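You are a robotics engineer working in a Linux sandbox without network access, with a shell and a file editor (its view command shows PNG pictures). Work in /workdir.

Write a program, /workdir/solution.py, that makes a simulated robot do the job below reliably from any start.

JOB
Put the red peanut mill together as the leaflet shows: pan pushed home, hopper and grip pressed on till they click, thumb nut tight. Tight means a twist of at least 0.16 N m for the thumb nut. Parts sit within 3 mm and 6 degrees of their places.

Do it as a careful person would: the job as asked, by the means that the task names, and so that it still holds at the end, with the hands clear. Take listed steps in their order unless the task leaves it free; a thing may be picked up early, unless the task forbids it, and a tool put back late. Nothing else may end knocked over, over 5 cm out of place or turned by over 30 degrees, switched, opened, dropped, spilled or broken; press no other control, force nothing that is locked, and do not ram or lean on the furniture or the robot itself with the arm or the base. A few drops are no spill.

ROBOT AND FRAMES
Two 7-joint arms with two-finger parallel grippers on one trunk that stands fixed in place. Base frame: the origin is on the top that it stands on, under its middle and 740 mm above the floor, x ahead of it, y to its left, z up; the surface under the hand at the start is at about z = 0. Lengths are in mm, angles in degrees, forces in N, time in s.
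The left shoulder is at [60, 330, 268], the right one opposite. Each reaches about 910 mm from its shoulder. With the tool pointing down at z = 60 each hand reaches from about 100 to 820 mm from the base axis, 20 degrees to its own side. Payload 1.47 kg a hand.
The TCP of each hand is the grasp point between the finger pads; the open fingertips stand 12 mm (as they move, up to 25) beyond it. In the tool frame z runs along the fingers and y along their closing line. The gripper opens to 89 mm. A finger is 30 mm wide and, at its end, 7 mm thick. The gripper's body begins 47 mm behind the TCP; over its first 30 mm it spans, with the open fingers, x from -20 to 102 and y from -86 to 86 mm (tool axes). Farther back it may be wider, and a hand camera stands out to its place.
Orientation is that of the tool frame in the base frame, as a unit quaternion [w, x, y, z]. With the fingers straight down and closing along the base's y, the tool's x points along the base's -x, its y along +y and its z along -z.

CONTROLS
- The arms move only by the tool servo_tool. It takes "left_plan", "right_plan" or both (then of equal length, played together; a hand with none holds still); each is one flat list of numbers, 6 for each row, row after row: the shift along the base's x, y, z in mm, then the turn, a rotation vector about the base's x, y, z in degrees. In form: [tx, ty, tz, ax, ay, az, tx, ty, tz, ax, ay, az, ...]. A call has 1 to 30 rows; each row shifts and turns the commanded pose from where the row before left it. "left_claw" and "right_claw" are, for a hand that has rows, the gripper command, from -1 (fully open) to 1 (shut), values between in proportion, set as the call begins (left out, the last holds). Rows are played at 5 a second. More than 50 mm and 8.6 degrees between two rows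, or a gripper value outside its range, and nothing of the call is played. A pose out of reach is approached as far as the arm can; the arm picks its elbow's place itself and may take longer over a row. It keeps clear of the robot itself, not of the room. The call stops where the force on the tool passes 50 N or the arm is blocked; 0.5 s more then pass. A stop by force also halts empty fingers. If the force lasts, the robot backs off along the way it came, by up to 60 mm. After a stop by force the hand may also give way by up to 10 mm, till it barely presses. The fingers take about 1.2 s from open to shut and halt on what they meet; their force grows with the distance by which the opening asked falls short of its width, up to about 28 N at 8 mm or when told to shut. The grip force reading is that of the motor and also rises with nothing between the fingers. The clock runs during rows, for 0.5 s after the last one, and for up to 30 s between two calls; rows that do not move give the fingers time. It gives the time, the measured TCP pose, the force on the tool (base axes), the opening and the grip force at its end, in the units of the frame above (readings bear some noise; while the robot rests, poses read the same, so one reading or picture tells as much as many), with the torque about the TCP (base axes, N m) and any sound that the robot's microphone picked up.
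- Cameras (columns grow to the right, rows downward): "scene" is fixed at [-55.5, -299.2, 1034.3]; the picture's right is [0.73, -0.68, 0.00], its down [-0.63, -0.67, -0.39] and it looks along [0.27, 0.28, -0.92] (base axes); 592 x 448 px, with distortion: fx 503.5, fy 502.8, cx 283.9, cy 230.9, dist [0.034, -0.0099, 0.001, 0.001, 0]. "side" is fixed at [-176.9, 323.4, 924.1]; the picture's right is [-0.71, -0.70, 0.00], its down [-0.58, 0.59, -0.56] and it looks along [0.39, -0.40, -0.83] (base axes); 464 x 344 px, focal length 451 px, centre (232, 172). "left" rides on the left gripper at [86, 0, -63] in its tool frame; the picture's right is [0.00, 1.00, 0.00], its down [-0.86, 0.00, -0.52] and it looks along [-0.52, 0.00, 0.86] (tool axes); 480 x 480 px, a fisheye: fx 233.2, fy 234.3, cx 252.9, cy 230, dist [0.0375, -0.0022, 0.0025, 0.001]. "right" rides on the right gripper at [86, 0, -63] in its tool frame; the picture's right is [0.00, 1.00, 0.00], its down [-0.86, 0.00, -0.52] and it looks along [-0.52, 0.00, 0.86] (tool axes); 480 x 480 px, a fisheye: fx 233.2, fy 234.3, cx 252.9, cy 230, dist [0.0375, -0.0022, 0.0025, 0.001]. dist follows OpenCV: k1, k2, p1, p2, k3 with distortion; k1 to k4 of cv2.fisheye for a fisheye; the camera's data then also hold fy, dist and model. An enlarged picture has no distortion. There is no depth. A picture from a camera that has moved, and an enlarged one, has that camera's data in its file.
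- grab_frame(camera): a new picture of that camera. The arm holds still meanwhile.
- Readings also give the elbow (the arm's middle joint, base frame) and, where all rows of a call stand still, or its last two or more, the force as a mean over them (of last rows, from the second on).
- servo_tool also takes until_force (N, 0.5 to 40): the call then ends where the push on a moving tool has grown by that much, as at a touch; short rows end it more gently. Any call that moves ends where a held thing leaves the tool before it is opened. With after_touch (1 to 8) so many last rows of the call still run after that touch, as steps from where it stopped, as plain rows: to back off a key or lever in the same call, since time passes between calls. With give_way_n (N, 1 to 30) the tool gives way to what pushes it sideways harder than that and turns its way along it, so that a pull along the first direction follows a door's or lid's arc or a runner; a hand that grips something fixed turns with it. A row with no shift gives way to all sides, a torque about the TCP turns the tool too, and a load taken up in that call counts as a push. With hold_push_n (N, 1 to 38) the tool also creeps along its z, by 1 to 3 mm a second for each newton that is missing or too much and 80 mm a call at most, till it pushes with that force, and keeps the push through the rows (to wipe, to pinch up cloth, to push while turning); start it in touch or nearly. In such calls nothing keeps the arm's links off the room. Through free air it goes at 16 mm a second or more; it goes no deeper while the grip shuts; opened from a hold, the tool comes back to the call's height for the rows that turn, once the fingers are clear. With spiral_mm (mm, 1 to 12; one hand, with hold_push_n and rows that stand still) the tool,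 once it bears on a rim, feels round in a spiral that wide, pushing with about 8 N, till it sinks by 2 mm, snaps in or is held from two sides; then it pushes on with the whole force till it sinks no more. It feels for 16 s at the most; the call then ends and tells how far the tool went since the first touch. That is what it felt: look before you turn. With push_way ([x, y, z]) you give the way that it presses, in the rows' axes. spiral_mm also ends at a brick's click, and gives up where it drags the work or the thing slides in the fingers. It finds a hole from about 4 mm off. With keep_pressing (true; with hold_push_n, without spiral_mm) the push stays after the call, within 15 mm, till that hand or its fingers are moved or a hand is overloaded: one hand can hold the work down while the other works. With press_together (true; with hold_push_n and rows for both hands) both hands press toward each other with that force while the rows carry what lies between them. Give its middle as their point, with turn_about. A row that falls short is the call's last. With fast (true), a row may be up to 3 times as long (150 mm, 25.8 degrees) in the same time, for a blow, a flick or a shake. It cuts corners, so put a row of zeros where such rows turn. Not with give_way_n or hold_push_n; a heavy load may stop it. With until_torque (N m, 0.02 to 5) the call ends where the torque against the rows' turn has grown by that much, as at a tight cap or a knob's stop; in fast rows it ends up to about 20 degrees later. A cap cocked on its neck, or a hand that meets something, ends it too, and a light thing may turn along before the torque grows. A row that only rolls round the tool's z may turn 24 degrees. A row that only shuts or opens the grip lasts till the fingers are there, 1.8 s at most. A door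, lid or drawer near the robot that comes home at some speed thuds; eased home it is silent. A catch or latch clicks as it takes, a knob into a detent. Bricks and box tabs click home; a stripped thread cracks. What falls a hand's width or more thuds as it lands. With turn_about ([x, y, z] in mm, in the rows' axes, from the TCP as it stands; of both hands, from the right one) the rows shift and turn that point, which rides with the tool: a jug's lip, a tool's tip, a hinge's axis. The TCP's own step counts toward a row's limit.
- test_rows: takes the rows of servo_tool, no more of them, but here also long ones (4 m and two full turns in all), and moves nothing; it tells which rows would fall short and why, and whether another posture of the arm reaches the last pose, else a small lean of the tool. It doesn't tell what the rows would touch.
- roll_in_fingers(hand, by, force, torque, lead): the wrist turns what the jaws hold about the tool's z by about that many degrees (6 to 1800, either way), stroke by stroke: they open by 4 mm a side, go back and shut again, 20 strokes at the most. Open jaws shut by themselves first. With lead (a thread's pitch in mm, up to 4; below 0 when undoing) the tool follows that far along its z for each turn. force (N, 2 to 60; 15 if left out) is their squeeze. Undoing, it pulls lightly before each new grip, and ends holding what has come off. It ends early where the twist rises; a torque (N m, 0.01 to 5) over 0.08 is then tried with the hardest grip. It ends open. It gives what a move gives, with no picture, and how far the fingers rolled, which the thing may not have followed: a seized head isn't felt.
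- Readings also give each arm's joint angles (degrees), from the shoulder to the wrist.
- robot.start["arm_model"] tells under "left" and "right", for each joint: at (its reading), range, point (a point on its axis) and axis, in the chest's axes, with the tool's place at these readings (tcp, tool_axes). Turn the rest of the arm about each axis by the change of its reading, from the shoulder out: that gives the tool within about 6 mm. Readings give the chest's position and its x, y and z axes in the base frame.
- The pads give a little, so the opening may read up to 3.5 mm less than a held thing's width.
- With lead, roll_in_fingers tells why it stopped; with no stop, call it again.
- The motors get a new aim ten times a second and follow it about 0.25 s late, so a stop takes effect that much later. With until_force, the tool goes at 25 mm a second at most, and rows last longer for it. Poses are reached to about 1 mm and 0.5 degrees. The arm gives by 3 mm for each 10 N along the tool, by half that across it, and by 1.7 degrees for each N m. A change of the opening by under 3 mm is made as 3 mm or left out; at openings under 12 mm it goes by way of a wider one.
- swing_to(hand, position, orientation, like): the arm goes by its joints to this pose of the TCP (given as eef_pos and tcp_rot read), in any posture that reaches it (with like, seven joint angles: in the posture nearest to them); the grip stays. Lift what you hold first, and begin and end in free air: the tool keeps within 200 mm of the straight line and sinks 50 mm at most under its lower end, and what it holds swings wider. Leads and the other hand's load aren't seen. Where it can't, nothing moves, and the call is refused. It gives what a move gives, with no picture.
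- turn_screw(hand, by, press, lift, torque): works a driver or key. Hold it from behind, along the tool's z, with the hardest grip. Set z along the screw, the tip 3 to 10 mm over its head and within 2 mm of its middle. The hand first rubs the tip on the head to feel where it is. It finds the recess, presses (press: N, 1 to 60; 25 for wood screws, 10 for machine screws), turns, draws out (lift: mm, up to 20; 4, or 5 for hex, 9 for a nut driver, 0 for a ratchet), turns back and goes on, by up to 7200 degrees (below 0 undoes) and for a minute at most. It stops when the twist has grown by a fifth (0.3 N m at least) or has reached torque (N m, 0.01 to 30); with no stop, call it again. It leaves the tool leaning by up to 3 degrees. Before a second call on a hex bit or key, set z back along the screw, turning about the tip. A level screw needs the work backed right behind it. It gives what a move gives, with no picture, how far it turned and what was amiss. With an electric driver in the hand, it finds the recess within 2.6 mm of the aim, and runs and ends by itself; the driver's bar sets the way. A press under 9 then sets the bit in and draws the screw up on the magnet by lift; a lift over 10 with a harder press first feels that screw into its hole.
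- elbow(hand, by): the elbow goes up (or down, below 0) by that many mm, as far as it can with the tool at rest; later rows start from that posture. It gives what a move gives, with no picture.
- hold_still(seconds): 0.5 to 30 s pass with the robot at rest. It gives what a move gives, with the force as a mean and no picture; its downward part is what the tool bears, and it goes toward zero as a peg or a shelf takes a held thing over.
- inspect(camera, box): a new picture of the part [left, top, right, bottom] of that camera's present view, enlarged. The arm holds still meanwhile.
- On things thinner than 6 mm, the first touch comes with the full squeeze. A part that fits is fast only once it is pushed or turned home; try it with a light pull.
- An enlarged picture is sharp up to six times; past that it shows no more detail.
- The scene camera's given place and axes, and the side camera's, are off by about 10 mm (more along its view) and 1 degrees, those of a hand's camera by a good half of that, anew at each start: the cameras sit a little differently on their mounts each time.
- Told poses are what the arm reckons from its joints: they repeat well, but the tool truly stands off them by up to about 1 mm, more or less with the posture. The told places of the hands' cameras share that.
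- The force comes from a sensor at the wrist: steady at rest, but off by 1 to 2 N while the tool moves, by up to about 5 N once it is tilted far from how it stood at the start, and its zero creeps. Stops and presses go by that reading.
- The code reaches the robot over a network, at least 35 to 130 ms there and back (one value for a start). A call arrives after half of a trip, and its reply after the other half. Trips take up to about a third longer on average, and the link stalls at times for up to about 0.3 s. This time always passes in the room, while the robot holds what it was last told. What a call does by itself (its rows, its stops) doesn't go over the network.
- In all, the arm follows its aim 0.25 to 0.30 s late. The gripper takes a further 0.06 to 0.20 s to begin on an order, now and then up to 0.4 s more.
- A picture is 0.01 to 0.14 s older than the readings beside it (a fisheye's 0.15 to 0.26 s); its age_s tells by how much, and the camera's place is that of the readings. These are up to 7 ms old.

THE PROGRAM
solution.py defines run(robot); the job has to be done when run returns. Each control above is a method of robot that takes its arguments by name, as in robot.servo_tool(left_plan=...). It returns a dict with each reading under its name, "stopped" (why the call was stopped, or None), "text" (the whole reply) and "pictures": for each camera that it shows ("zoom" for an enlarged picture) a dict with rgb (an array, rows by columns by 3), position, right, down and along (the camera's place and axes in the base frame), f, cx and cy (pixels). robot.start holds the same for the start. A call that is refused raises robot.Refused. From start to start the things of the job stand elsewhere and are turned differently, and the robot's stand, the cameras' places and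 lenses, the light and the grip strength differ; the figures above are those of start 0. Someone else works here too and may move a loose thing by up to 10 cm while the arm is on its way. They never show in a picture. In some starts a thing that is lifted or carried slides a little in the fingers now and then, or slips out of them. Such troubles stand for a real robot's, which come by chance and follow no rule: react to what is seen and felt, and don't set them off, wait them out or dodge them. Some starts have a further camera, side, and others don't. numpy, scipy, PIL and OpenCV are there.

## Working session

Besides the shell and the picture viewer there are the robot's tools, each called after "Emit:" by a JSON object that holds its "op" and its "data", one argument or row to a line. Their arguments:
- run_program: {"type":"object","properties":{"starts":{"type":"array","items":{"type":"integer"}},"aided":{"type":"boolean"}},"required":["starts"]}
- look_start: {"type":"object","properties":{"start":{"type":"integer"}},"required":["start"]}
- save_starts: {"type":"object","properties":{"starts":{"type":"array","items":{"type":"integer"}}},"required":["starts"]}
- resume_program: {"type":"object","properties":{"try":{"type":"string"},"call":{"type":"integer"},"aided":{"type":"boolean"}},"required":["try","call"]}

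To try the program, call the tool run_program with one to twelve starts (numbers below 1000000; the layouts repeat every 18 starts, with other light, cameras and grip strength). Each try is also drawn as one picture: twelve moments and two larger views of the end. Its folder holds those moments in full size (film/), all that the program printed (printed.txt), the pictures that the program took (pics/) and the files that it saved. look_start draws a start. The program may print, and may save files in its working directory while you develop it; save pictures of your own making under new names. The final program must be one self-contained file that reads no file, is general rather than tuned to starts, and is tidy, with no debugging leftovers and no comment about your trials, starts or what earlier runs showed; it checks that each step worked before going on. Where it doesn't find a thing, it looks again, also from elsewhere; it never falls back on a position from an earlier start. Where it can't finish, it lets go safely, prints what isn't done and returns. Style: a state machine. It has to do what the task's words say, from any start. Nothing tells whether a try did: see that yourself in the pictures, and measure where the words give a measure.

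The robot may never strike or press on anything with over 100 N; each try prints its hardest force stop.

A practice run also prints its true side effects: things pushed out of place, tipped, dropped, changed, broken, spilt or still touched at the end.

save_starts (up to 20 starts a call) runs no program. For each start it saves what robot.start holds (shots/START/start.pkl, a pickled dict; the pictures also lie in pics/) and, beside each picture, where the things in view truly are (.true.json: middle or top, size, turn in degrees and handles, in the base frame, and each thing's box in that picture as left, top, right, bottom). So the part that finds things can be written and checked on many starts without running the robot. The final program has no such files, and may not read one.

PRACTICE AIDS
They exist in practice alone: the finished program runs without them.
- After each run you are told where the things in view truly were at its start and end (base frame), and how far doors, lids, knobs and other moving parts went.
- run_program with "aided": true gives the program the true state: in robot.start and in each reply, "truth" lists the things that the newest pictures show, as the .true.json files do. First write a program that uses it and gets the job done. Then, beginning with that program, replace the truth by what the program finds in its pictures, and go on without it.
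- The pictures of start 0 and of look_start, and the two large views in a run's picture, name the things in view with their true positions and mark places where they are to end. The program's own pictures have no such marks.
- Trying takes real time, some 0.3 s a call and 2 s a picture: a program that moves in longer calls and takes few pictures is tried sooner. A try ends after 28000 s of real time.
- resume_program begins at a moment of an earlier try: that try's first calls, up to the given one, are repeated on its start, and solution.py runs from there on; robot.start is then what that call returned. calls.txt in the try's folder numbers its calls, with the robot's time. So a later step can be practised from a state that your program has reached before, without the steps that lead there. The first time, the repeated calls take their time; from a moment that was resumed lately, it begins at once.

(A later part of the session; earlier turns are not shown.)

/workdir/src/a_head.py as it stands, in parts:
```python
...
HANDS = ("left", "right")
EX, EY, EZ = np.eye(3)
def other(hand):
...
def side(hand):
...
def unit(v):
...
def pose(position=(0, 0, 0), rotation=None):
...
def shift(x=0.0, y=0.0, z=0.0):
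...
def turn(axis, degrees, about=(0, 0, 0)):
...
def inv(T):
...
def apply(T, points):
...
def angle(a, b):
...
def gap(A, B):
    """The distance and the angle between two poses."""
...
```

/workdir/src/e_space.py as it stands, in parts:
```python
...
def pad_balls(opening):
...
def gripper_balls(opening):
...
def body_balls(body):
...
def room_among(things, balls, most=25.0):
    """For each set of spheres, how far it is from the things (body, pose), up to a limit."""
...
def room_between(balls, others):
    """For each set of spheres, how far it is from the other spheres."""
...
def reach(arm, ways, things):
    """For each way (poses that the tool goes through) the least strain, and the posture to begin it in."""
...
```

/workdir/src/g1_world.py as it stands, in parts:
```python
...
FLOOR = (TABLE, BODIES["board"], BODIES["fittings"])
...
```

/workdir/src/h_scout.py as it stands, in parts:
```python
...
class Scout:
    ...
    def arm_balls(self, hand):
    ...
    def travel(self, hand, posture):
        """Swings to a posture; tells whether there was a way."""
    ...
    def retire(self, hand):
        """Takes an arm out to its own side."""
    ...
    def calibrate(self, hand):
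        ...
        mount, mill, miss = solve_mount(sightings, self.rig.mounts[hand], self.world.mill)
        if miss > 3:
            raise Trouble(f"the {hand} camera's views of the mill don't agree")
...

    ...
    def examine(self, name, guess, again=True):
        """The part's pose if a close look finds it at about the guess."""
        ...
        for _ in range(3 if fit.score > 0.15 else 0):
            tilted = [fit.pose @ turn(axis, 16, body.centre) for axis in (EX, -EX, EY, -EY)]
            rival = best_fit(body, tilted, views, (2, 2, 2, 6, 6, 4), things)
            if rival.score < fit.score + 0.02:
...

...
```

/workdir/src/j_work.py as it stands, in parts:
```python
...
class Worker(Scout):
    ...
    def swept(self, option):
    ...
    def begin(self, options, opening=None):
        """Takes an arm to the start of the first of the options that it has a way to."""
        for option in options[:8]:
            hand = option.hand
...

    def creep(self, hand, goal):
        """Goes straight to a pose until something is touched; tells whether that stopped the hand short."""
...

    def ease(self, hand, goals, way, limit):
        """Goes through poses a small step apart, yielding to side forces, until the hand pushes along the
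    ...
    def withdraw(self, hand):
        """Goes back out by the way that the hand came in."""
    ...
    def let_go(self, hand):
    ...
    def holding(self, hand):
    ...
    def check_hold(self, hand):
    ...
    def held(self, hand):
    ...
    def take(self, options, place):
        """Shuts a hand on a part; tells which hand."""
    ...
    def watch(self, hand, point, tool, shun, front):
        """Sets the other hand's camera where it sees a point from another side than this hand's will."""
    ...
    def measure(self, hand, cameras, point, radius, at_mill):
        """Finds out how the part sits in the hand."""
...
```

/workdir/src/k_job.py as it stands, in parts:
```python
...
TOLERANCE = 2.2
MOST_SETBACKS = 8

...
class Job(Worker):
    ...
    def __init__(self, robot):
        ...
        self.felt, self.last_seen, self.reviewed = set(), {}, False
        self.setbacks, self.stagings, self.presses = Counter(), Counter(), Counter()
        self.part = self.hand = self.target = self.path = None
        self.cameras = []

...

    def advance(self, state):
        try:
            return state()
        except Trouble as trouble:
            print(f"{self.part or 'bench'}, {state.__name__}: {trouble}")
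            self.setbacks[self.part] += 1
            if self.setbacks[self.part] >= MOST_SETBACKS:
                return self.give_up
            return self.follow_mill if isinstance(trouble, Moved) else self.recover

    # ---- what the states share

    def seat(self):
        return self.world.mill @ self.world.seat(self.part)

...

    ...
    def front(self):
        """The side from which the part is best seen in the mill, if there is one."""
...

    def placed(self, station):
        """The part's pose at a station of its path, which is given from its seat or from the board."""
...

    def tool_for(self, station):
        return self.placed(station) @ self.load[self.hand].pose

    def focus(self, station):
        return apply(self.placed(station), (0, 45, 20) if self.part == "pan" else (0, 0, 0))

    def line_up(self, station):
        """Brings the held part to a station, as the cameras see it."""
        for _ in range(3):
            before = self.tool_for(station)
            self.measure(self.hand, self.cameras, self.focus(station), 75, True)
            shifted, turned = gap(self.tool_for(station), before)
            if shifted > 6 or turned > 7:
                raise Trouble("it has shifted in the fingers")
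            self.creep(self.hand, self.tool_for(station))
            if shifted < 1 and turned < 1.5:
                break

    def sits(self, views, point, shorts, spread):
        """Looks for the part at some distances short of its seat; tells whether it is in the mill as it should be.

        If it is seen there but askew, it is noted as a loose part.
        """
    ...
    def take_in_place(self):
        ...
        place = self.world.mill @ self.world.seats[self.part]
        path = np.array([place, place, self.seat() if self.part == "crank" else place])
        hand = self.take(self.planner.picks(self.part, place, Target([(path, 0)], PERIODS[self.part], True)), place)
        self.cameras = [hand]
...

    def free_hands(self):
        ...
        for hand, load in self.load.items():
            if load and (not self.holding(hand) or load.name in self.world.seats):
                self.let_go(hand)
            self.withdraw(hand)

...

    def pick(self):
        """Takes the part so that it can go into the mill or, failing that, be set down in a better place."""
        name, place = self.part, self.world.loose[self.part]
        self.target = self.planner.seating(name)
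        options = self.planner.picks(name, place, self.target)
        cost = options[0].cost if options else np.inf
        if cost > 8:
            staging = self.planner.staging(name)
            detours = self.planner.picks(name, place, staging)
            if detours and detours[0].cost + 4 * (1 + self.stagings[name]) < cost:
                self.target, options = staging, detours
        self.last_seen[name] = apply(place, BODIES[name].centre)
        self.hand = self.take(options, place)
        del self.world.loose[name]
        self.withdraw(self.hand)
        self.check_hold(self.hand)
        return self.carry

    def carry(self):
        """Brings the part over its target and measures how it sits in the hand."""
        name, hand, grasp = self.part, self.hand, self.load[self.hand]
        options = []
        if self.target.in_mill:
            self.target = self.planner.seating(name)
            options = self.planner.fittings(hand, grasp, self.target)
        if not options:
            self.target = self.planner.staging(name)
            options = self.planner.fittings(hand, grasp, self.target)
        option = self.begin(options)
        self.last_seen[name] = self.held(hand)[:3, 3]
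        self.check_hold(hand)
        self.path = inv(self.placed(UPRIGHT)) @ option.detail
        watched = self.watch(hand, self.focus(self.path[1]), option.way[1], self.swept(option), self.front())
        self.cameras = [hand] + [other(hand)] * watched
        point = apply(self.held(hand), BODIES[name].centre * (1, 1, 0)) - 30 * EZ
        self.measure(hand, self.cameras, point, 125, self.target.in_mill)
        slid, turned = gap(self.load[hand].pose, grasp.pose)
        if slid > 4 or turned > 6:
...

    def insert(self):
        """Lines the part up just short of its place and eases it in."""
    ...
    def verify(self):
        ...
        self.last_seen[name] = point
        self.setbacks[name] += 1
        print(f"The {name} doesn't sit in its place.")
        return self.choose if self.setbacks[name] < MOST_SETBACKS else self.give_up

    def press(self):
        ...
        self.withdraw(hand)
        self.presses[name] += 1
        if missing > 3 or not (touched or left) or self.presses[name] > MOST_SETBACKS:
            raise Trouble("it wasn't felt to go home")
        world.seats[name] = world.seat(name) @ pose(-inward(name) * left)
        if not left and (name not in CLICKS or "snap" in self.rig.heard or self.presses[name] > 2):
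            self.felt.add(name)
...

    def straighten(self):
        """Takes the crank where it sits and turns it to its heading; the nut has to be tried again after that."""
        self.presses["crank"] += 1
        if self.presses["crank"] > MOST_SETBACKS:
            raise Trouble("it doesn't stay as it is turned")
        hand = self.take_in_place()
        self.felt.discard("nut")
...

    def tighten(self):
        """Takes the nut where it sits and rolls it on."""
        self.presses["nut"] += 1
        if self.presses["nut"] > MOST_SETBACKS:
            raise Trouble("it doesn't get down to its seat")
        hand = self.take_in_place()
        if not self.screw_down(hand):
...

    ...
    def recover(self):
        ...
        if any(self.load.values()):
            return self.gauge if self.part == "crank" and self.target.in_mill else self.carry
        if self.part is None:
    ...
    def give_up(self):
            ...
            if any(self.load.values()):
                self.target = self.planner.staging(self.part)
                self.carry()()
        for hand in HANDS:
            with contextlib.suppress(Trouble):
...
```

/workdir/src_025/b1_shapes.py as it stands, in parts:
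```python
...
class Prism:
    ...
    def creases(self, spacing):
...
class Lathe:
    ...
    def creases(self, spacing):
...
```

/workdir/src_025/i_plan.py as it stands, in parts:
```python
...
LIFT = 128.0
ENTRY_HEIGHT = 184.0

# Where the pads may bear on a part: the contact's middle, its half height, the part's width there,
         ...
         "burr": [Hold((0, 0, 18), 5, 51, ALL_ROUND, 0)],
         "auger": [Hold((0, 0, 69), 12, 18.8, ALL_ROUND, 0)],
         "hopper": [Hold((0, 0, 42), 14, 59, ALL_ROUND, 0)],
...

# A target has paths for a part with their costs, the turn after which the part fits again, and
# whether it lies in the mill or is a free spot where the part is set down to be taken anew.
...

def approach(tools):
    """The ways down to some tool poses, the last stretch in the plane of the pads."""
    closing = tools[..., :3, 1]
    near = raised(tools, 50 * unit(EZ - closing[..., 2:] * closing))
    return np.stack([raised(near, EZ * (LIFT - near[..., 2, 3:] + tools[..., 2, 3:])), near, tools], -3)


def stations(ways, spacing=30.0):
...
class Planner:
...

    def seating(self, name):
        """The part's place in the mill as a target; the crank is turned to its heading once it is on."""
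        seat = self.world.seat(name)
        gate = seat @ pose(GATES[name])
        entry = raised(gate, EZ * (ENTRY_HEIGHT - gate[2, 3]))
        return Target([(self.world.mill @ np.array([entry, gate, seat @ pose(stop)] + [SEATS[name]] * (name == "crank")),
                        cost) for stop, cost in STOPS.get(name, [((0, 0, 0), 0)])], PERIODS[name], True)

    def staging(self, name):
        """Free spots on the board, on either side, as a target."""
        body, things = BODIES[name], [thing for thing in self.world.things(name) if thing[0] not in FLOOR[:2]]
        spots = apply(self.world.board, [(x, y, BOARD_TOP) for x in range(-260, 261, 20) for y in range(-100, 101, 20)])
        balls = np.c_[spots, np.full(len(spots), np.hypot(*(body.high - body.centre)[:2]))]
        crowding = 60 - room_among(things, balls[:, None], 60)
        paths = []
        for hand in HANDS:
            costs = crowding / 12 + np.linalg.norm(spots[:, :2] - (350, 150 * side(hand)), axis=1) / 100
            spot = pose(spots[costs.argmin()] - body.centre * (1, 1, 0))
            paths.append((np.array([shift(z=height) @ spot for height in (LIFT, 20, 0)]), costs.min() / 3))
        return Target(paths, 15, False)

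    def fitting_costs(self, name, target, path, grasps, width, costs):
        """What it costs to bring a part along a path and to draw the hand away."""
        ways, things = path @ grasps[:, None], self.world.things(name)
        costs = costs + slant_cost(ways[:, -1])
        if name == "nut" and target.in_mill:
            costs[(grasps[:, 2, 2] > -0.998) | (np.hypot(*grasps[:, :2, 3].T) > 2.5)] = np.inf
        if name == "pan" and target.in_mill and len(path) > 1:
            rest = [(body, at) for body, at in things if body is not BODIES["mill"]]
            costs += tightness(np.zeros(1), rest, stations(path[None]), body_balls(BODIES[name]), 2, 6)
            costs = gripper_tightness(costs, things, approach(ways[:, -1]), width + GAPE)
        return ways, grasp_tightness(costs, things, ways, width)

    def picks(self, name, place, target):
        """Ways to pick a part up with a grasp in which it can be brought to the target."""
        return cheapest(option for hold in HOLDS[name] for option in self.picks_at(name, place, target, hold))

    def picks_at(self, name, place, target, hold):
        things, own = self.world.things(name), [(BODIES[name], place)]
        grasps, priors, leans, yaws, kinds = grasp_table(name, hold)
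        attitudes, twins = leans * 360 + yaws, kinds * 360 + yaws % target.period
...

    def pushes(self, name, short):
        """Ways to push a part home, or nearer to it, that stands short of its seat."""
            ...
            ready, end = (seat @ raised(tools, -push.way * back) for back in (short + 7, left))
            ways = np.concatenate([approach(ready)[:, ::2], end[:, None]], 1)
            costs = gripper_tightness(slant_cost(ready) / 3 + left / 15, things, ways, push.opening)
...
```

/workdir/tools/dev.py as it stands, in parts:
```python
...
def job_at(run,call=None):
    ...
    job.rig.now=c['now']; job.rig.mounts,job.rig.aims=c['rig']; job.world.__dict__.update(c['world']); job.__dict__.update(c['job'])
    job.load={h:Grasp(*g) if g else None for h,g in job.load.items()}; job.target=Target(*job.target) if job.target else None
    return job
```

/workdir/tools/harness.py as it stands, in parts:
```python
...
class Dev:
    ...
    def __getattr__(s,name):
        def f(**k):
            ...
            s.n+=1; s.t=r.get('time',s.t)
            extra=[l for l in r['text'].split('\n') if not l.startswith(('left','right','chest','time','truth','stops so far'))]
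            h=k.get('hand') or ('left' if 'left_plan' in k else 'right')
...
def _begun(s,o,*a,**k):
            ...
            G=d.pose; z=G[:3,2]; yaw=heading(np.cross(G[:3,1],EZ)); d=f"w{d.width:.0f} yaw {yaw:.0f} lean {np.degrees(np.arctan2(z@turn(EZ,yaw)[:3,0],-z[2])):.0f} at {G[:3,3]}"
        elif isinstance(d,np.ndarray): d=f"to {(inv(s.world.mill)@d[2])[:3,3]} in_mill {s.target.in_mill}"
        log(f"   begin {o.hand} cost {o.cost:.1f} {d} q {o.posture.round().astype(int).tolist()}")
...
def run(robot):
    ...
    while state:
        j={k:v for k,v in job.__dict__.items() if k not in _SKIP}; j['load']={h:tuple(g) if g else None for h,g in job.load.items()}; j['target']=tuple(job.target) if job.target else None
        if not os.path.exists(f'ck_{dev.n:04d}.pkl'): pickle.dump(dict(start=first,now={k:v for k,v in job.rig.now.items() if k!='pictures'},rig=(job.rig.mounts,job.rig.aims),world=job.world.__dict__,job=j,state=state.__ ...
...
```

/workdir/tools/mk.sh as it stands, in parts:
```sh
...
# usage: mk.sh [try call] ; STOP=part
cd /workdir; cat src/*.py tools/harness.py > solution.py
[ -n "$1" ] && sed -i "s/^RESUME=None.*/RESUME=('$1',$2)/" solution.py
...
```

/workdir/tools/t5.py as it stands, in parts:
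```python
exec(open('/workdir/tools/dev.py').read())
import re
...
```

```bash
cd /workdir && python3 - <<'EOF'
def sub(f,a,b):
    s=open(f).read(); assert a in s,(f,a); open(f,'w').write(s.replace(a,b,1))
def between(f,a,b,new):
    s=open(f).read(); i=s.index(a); j=s.index(b,i) if b else len(s); open(f,'w').write(s[:i]+new+s[j:])
f='src/i_plan.py'
sub(f,'"auger": [Hold((0, 0, 69), 12, 18.8, ALL_ROUND, 0)],','"auger": [Hold((0, 0, 69), 12, 18.8, ALL_ROUND, 0), Hold((0, 0, 41), 13, 30.6, ALL_ROUND, 2)],')
between(f,'# A target has paths','Grasp = ','''# How a part may be tilted when it is set down to be taken anew, and what that costs.
TILTS = {0: 0, 15: 3, 30: 6, 90: 9, 180: 15}

''')
sub(f,'''def approach(tools):
    """The ways down to some tool poses, the last stretch in the plane of the pads."""
    closing = tools[..., :3, 1]
    near = raised(tools, 50 * unit(EZ - closing[..., 2:] * closing))
    return np.stack([raised(near, EZ * (LIFT - near[..., 2, 3:] + tools[..., 2, 3:])), near, tools], -3)
''','''def approach(tools):
    """The ways down to some tool poses, the last stretch in the plane of the pads."""
    closing = tools[..., :3, 1]
    near = raised(tools, 50 * unit(EZ - closing[..., 2:] * closing))
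    top = np.minimum(tools[..., 2, 3:] + LIFT, np.maximum(tools[..., 2, 3:] + 60, CLEAR_HEIGHT))
    return np.stack([raised(near, EZ * (top - near[..., 2, 3:])), near, tools], -3)
''')
sub(f,'ENTRY_HEIGHT = 184.0','ENTRY_HEIGHT = 184.0\nCLEAR_HEIGHT = 260.0')
between(f,'    def seating(self, name):','    def pushes(','''    def seating(self, name):
        """The part's paths into the mill with their costs; the crank is turned to its heading once it is on."""
        seat = self.world.seat(name)
        gate = seat @ pose(GATES[name])
        entry = raised(gate, EZ * (ENTRY_HEIGHT - gate[2, 3]))
        return [(self.world.mill @ np.array([entry, gate, seat @ pose(stop)] + [SEATS[name]] * (name == "crank")), cost)
                for stop, cost in STOPS.get(name, [((0, 0, 0), 0)])]

    def lifting_costs(self, name, place, ways, width, costs):
        """What it costs to come down on a part and to lift it."""
        own = [(BODIES[name], place)]
        costs = tightness(costs + slant_cost(ways[:, -1]), own, [ways[:, -1]], pad_balls(width), -1.3, -1)
        costs = grasp_tightness(costs, self.world.things(name), ways, width)
        return tightness(costs, own, stations(ways), gripper_balls(width + GAPE), 2, 4)

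    def fitting_costs(self, name, path, grasps, width, costs):
        """What it costs to bring a part along a path into the mill and to draw the hand away."""
        ways, things = path @ grasps[:, None], self.world.things(name)
        costs = costs + slant_cost(ways[:, -1])
        if name == "nut":
            costs[(grasps[:, 2, 2] > -0.998) | (np.hypot(*grasps[:, :2, 3].T) > 2.5)] = np.inf
        if name == "pan" and len(path) > 1:
            rest = [(body, at) for body, at in things if body is not BODIES["mill"]]
            costs += tightness(np.zeros(1), rest, stations(path[None]), body_balls(BODIES[name]), 2, 6)
            costs = gripper_tightness(costs, things, approach(ways[:, -1]), width + GAPE)
        return ways, grasp_tightness(costs, things, ways, width)

    def picks(self, name, place, paths):
        """Ways to pick a part up with a grasp in which it can be brought along one of the paths."""
        return cheapest(option for hold in HOLDS[name] for option in self.picks_at(name, place, paths, hold))

    def picks_at(self, name, place, paths, hold):
        things = self.world.things(name)
        grasps, priors, leans, yaws, kinds = grasp_table(name, hold)
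        attitudes, twins = leans * 360 + yaws, kinds * 360 + yaws % PERIODS[name]
        ways, kept = approach(place @ grasps), True

        def wanted(costs):
            return np.where(np.isfinite(least_of(twins, costs)), 0, np.inf)

        # The first round weighs only the ways' ends, and keeps the best few grasps of each attitude.
        for start in (2, 0):
            costs = self.lifting_costs(name, place, ways[:, start:], hold.width, np.where(kept, priors, np.inf))
            fittings = [self.fitting_costs(name, path[start:], grasps, hold.width, wanted(costs) + cost)
                        for path, cost in paths]
            kept = leading(attitudes, costs + least_of(twins, np.min([each for _, each in fittings], 0)), 2)
        for hand in HANDS:
            total = self.shared_reach(hand, ways, np.where(kept, costs, np.inf), attitudes, things)
            total += least_of(twins, np.min([self.shared_reach(hand, inward, each + wanted(total), attitudes, things)
                                             for inward, each in fittings], 0))
            total[~leading(attitudes, total, 1)] = np.inf
            picking = reach(self.arms[hand], ways[best := np.argsort(total)[:16]], things)
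            yield from (Option(total[i], hand, posture, ways[i], Grasp(name, grasps[i], hold.width))
                        for i, strain, posture in zip(best, *picking) if total[i] + strain < np.inf)

    def detours(self, name, place, surcharge):
        """Ways to pick a part up just to set it down better; the less the tool leans against it the better."""
        found = []
        for hold in HOLDS[name]:
            grasps, priors, leans, yaws, _ = grasp_table(name, hold)
            ways, kept = approach(place @ grasps), True
            for start, count in ((2, 2), (0, 1)):
                costs = np.where(kept, priors + np.abs(leans) / 25 + surcharge, np.inf)
                costs = self.lifting_costs(name, place, ways[:, start:], hold.width, costs)
                kept = leading(leans * 360 + yaws, costs, count)
            found += self.options(HANDS, ways, np.where(kept, costs, np.inf), self.world.things(name),
                                  [Grasp(name, grasp, hold.width) for grasp in grasps], 250)
        return cheapest(found)

    def fittings(self, hand, grasp):
        """Ways to bring the held part into the mill."""
        name, found = grasp.name, []
        turns = np.array([turn(EZ, spin) for spin in range(0, 360, PERIODS[name])])
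        for path, cost in self.seating(name):
            ways, costs = self.fitting_costs(name, path, turns @ grasp.pose, grasp.width, cost)
            found += self.options([hand], ways, costs, self.world.things(name), path @ turns[:, None])
        return cheapest(found)

    def free_spots(self, hand, body):
        """A few places on the board that are roomy and easy for a hand to reach."""
        things = [thing for thing in self.world.things() if thing[0] not in FLOOR[:2]]
        spots = apply(self.world.board, [(x, y, BOARD_TOP) for x in range(-260, 261, 20) for y in range(-100, 101, 20)])
        crowding = 60 - room_among(things, np.c_[spots, np.full(len(spots), body.radius)][:, None], 60)
        costs = crowding / 25 + np.linalg.norm(spots[:, :2] - (350, 150 * side(hand)), axis=1) / 150
        for _ in range(2):
            yield spots[best := costs.argmin()], costs[best]
            costs[np.linalg.norm(spots - spots[best], axis=1) < 100] = np.inf

    def set_downs(self, hand, grasp):
        """Ways to set the held part down on the board, as nearly upright as the grasp allows."""
        body, things, paths, costs = BODIES[grasp.name], self.world.things(grasp.name), [], []
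        tall = body.high[2] > 1.2 * (body.high - body.low)[0]
        for (spot, crowding), tilt, sign in itertools.product(self.free_spots(hand, body), TILTS, (1, -1)):
            lean = turn(grasp.pose[:3, 1] * (1, 1, 0), sign * tilt) @ pose(-body.centre)
            lowest = apply(lean, np.vstack([body.creases[:, :3], body_balls(body)[:, :3]]))[:, 2].min()
            paths += [[pose(spot + (height - lowest) * EZ) @ turn(EZ, yaw) @ lean for height in (LIFT, 20, 0)]
                      for yaw in ALL_ROUND]
            costs += [np.inf if tall and tilt == 30 else crowding + TILTS[tilt]] * len(ALL_ROUND)
        paths = np.array(paths)
        ways = paths @ grasp.pose
        costs = tightness(costs + slant_cost(ways[:, -1]), [thing for thing in things if thing[0] not in FLOOR[:2]],
                          [paths[:, -1]], body_balls(body), 3, 15)
        return self.options([hand], ways, grasp_tightness(costs, things, ways, grasp.width), things, paths, 100)

''')
sub(f,"ways = np.concatenate([approach(ready)[:, ::2], end[:, None]], 1)","ways = np.concatenate([approach(ready)[:, ::2], end[:, None]], 1)")
f='src/j_work.py'
between(f,'        for option in options[:8]:','    def creep','''        tried = []
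        for option in options:
            hand = option.hand
            if any(hand == each.hand and np.abs(option.posture - each.posture).max() < 25 for each in tried):
                continue
            if opening and abs(opening(option) - self.rig.opening(hand)) > 2:
                self.rig.jaws(hand, opening(option))
            free = room_between(self.swept(option)[None], self.arm_balls(other(hand)))[0] > 40
            if free and self.travel(hand, option.posture):
                return option
            if self.retire(other(hand)) or (self.retire(hand) and self.retire(other(hand))):
                if self.travel(hand, option.posture):
                    return option
            tried.append(option)
            if len(tried) == 8:
                break
        raise Trouble("no way was found")

''')
f='src/h_scout.py'
sub(f,'''            tilted = [fit.pose @ turn(axis, 16, body.centre) for axis in (EX, -EX, EY, -EY)]
            rival = best_fit(body, tilted, views''','''            turns = [(EX, 16), (EX, -16), (EY, 16), (EY, -16), (EZ, 180)]
            rival = best_fit(body, [fit.pose @ turn(*each, body.centre) for each in turns], views''')
sub(f,'if miss > 3:','if miss > 1.5:')
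f='src/k_job.py'
sub(f,'''        self.part = self.hand = self.target = self.path = None
''','''        self.part = self.hand = self.path = None
''')
between(f,'    def placed(self','    def line_up','''    def tool_for(self, station):
        """The tool's pose that brings the held part to a station of its path, which is given from its seat."""
        return self.seat() @ station @ self.load[self.hand].pose

    def focus(self, station):
        return apply(self.seat() @ station, (0, 45, 20) if self.part == "pan" else (0, 0, 0))

    def bring(self, options, at_mill):
        """Takes the held part to the start of a path, and measures there how it sits in the hand."""
        name, hand, grasp = self.part, self.hand, self.load[self.hand]
        option = self.begin(options)
        self.check_hold(hand)
        self.path = inv(self.seat()) @ option.detail
        watched = self.watch(hand, self.focus(self.path[1]), option.way[1], self.swept(option), self.front() * at_mill)
        self.cameras = [hand] + [other(hand)] * watched
        point = apply(self.held(hand), BODIES[name].centre) - 45 * EZ
        self.measure(hand, self.cameras, point, 125, at_mill)
        slid, turned = gap(self.load[hand].pose, grasp.pose)
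        if slid > 5 or turned > 7:
            raise Trouble("it has shifted in the fingers")

''')
sub(f,"self.planner.picks(self.part, place, Target([(path, 0)], PERIODS[self.part], True))","self.planner.picks(self.part, place, [(path, 0)])")
between(f,'    def pick(self):','    def insert(self):','''    def pick(self):
        """Takes the part so that it can go into the mill or, failing that, be set down in a better place."""
        name, place = self.part, self.world.loose[self.part]
        options = self.planner.picks(name, place, self.planner.seating(name))
        if not options or options[0].cost > 7 or self.setbacks[name]:
            options = cheapest(options + self.planner.detours(name, place, 3 + 3 * self.repeats[name, "set_down"]))
        self.last_seen[name] = apply(place, BODIES[name].centre)
        self.hand = self.take(options, place)
        del self.world.loose[name]
        self.withdraw(self.hand)
        self.check_hold(self.hand)
        return self.carry

    def carry(self):
        """Brings the part over the mill, if it is held so that it can go in."""
        options = self.planner.fittings(self.hand, self.load[self.hand])
        if not options or options[0].cost > 6 + 3 * self.repeats[self.part, "set_down"]:
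            return self.set_down
        self.bring(options, True)
        return self.insert

    def set_down(self):
        """Stands the part on a free spot, to be taken anew."""
        self.bring(self.planner.set_downs(self.hand, self.load[self.hand]), False)
        hand, (above, near, spot) = self.hand, self.path
        self.exits[hand] = [self.tool_for(above)]
        if self.creep(hand, self.tool_for(near)):
            raise Trouble("the spot to set it down on isn't free")
        self.ease(hand, [shift(z=height) @ self.tool_for(spot) for height in (8, 4, 2, 0, -2, -4)], -EZ, 2)
        place = self.held(hand)
        self.let_go(hand)
        self.last_seen[self.part] = apply(place, BODIES[self.part].centre)
        if (found := self.examine(self.part, place)) is not None:
            self.world.loose[self.part] = found
        return self.choose

''')
sub(f,"self.setbacks, self.stagings, self.presses = Counter(), Counter(), Counter()","self.setbacks, self.repeats = Counter(), Counter()")
between(f,'    def advance(self','    # ---- what the states','''    def advance(self, state):
        try:
            self.repeats[self.part, state.__name__] += 1
            if self.repeats[self.part, state.__name__] > MOST_REPEATS and state != self.give_up:
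                return self.give_up
            return state()
        except Trouble as trouble:
            print(f"{self.part or 'bench'}, {state.__name__}: {trouble}")
            self.setbacks[self.part] += 1
            if self.setbacks[self.part] >= MOST_SETBACKS:
                return self.give_up
            return self.follow_mill if isinstance(trouble, Moved) else self.recover

''')
sub(f,'MOST_SETBACKS = 8','MOST_SETBACKS = 10\nMOST_REPEATS = 25')
sub(f,'''        self.setbacks[name] += 1
        print(f"The {name} doesn't sit in its place.")
        return self.choose if self.setbacks[name] < MOST_SETBACKS else self.give_up
''','''        print(f"The {name} doesn't sit in its place.")
        return self.choose
''')
sub(f,'''        self.presses[name] += 1
        if missing > 3 or not (touched or left) or self.presses[name] > MOST_SETBACKS:''','''        if missing > 3 or not (touched or left):''')
sub(f,'''self.presses[name] > 2):''','''self.repeats[name, "press"] > 2):''')
sub(f,'''        self.presses["crank"] += 1
        if self.presses["crank"] > MOST_SETBACKS:
            raise Trouble("it doesn't stay as it is turned")
''','')
sub(f,'''        self.presses["nut"] += 1
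        if self.presses["nut"] > MOST_SETBACKS:
            raise Trouble("it doesn't get down to its seat")
''','')
sub(f,'''self.part == "crank" and self.target.in_mill else''','''self.part == "crank" else''')
sub(f,'''                self.target = self.planner.staging(self.part)
                self.carry()()
''','''                self.set_down()
''')
sub(f,'''            if load and (not self.holding(hand) or load.name in self.world.seats):
                self.let_go(hand)''','''            if load and (not self.holding(hand) or load.name in self.world.seats):
                self.last_seen[load.name] = apply(self.held(hand), BODIES[load.name].centre)
                self.let_go(hand)''')
f='tools/harness.py'
sub(f,'; job.target=Target(*job.target) if job.target else None','')
sub(f,"; j['target']=tuple(job.target) if job.target else None",'')
sub(f," in_mill {s.target.in_mill}"," tilt {angle(d[2][:3,2],EZ):.0f}")
sub(f,"'truth','stops so far'","'truth','head pan','stops so far'")
sub('tools/dev.py','; job.target=Target(*job.target) if job.target else None','')
EOF
cat > tools/t_plan.py <<'EOF'
exec(open('/workdir/tools/dev.py').read())
for s in map(int,sys.argv[1:]):
    w,arms=world_of(s); P=Planner(arms,w); line=f'{s:2d}'; notes=[]; t0=time.time()
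    for n in ORDER:
        o=P.picks(n,w.loose[n],P.seating(n)); at=w.loose[n]
        if not o or o[0].cost>7:
            d=P.detours(n,at,3); w.loose.pop(n); sd=P.set_downs(d[0].hand,d[0].detail) if d else []
            notes.append(f"   {n:6s} detour at {apply(at,BODIES[n].centre).round()} "+(f"{d[0].hand[0]} {d[0].cost:4.1f} w{d[0].detail.width} {describe(d[0].detail.pose)} {explain(arms,d[0],w.things(n),d[0].detail.width+GAPE)}" if d else 'NO PICK')+(f"\n        down {sd[0].cost:.1f} tilt {angle(sd[0].detail[-1][:3,2],EZ):.0f} at {sd[0].detail[-1][:3,3].round()} fit {[round(f.cost,1) for f in P.fittings(d[0].hand,d[0].detail)[:1]]}" if sd else ' NO DOWN'))
        w.loose.pop(n,None)
        if o:
            f=P.fittings(o[0].hand,o[0].detail); short=0
            if f and n=='pan': short=-(inv(w.mill@w.seat(n))@f[0].detail[-1])[1,3].round()
            line+=f" {n[:3]} {o[0].hand[0]}{o[0].cost:4.1f}"+(f'/{f[0].cost:.0f}' if f else '!')
            if n in PUSHES: p=P.pushes(n,short); line+=f'p{p[0].cost:.0f}' if p else ' NOPUSH'
        else: line+=f' {n[:3]} NONE'
        w.seats[n]=SEATS[n]@turn(EY,3.5*(n=='crank'))
    print('\n'.join([line+f' {time.time()-t0:.0f}s']+notes),flush=True)
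EOF
tools/mk.sh; (OMP_NUM_THREADS=1 python3 tools/t_plan.py 0 1 2 3 4 5 6 7 8 > /tmp/p1.txt 2>&1 &  OMP_NUM_THREADS=1 python3 tools/t_plan.py 9 10 11 12 13 14 15 16 17 > /tmp/p2.txt 2>&1; wait); cat /tmp/p1.txt /tmp/p2.txt
```

```text
built
 0 pan r 5.0/3p2 bur l 5.2/2 aug l 1.5/0 hop r 1.3/0p0 cov l 2.2/0 cra r 1.7/0 nut l 1.4/0 gri r 4.5/2p0 24s
 1 pan r 2.0/1p0 bur r 3.7/1 aug r 7.7/2 hop l 1.4/0p0 cov l 2.2/0 cra r 2.1/0 nut l 1.4/0 gri r 3.0/1p0 18s
   auger  detour at [ 285. -304.   15.] l  8.8 w18.8 yaw -165 lean -105 at [-21.  -6.  71.] pads table 5.1; shell ? 25.0; strain 0.9 links ? 25 self 323 q [74, 50, -3, 78, 4, 41, -32]
        down 8.8 tilt 15 at [387. 206.  12.] fit []
 2 pan r 2.7/1p1 bur l 3.9/1 aug r 1.0/0 hop r 1.6/0p0 cov l 2.1/0 cra l 2.4/0 nut r 1.8/0 gri l 4.5/2p0 21s
 3 pan r 2.7/1p0 bur r 4.4/1 aug r 1.2/0 hop l 1.3/0p0 cov l 1.9/0 cra r 2.3/0 nut l 2.5/0 gri r 3.2/1p0 21s
 4 pan r 2.8/1p1 bur l 4.0/1 aug r 0.8/0 hop l 1.6/0p0 cov l 2.2/0 cra l 2.2/0 nut l 1.4/0 gri l 3.9/2p0 21s
 5 pan l 2.9/2p1 bur r 3.4/1 aug l 1.1/0 hop l 0.9/0p0 cov r 1.9/0 cra r 3.6/0 nut r 1.4/0 gri l 4.5/2p0 21s
 6 pan l 2.1/1p0 bur r 3.7/1 aug r 0.9/0 hop r 1.0/0p0 cov l 2.4/0 cra r 2.4/0 nut r 1.4/0 gri l 4.1/2p0 21s
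 7 pan r 6.8/4p0 bur r 3.7/1 aug r 1.1/0 hop l 1.2/0p0 cov l 1.9/0 cra l 3.0/0 nut l 1.4/0 gri l 4.0/1p0 20s
 8 pan l 2.7/1p0 bur l 3.1/1 aug r 0.8/0 hop l 1.1/0p0 cov l 1.9/0 cra r 1.7/0 nut NONE gri r 3.3/1p0 23s
   nut    detour at [205. 353.  12.] r  7.7 w26.8 yaw  -15 lean   60 at [-13.   4.  26.] pads table 3.2; shell board 23.4; strain 1.1 links ? 25 self 321 q [75, 51, 1, 77, 18, 43, 72]
        down 5.7 tilt 15 at [ 344. -164.   10.] fit []
 9 pan r 2.1/1p0 bur l 3.3/1 aug r 4.9/2 hop l 1.0/0p0 cov l 2.2/0 cra r 2.3/0 nut l12.0/0 gri r 3.0/1p0 22s
   nut    detour at [252. 431.   8.] l  6.2 w26.8 yaw -150 lean   30 at [ 3.  2. 30.] pads table 3.0; shell ? 25.0; strain 0.4 links ? 25 self 129 q [-10, 2, -19, 153, 2, 55, 1]
        down 1.3 tilt 0 at [363. 224.   8.] fit []
10 pan r 2.7/1p2 bur r 2.9/1 aug r 7.2/3 hop r 1.2/0p0 cov l 2.3/0 cra l 2.4/0 nut l 1.4/0 gri r 3.4/1p0 17s
   auger  detour at [ 180. -355.   15.] l 10.4 w18.8 yaw  165 lean -120 at [-22.   6.  64.] pads table 3.4; shell foot 11.9; strain 1.3 links ? 25 self 323 q [66, 53, 12, 79, 34, 36, -57]
        down 12.1 tilt 90 at [306. 107.  25.] fit []
11 pan l 1.9/1p0 bur r 2.9/1 aug l 1.0/0 hop l 1.5/0p0 cov r 2.3/0 cra l 3.1/0 nut r 1.6/0 gri r 2.6/1p0 23s
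12 pan l 9.6/1p1 bur r 3.0/1 aug r 3.4/1 hop l 1.2/0p0 cov l 2.1/0 cra l 2.8/0 nut l 1.4/0 gri r 3.8/1p0 17s
   pan    detour at [117. 114.  25.] l  8.1 w52 yaw   90 lean   15 at [-0. 12. 26.] pads table 4.6; shell stand 8.4; strain 3.0 links stand 4 self 72 q [85, -14, -2, 168, -20, 36, 25]
        down 6.4 tilt 15 at [364. 112.  27.] fit []
13 pan r 2.7/1p1 bur r 3.7/1 aug r 0.8/0 hop l 1.1/0p0 cov l 1.9/0 cra l 2.3/0 nut r 5.3/0 gri l 4.1/1p0 22s
14 pan l 5.0/3p4 bur r 3.9/1 aug l 1.0/0 hop l 1.0/0p0 cov l 1.9/0 cra l 2.8/0 nut r 1.5/0 gri r 4.5/0p0 22s
15 pan l 4.7/3p0 bur r 4.1/1 aug l 1.0/0 hop l 1.6/0p0 cov l 1.9/0 cra l 2.1/0 nut NONE gri r 5.9/3p0 21s
   nut    detour at [498. 320.  12.] l  6.3 w26.8 yaw  180 lean  -30 at [-17.   0.  25.] pads board 4.2; shell leaflet 5.2; strain 0.3 links ? 25 self 271 q [12, 23, -12, 120, 7, 52, -5]
        down 4.2 tilt 15 at [352. 224.  10.] fit []
16 pan r 1.9/1p0 bur r 3.3/1 aug l 7.8/4 hop l 1.3/0p0 cov r 2.5/0 cra NONE nut l 1.4/0 gri r 3.0/1p0 16s
   auger  detour at [ 126. -224.   15.] l  8.8 w18.8 yaw  180 lean -105 at [-19.   0.  71.] pads table 3.8; shell foot 12.5; strain 0.9 links ? 25 self 272 q [75, 28, 9, 118, 28, 24, -105]
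        down 7.4 tilt 15 at [422. 176.  12.] fit []
   crank  detour at [ 422. -160.   25.] NO PICK NO DOWN
17 pan l 2.0/1p0 bur r 3.7/1 aug r 0.8/0 hop r 1.0/0p0 cov l 2.5/0 cra l 2.0/0 nut r 1.4/0 gri l 3.5/1p0 23s
```

```bash
cd /workdir; ls; wc -l src/*.py
```

```text
pics
runs
shots
solution.py
src
src_025
start0
tools
view
   104 src/a_head.py
   158 src/b1_shapes.py
    88 src/b2_models.py
   199 src/b3_vision.py
    95 src/c_arm.py
   107 src/d_rig.py
   157 src/e_space.py
   103 src/f_find.py
    63 src/g1_world.py
    63 src/g2_locate.py
   154 src/h_scout.py
   269 src/i_plan.py
   183 src/j_work.py
   386 src/k_job.py
  2129 total
```

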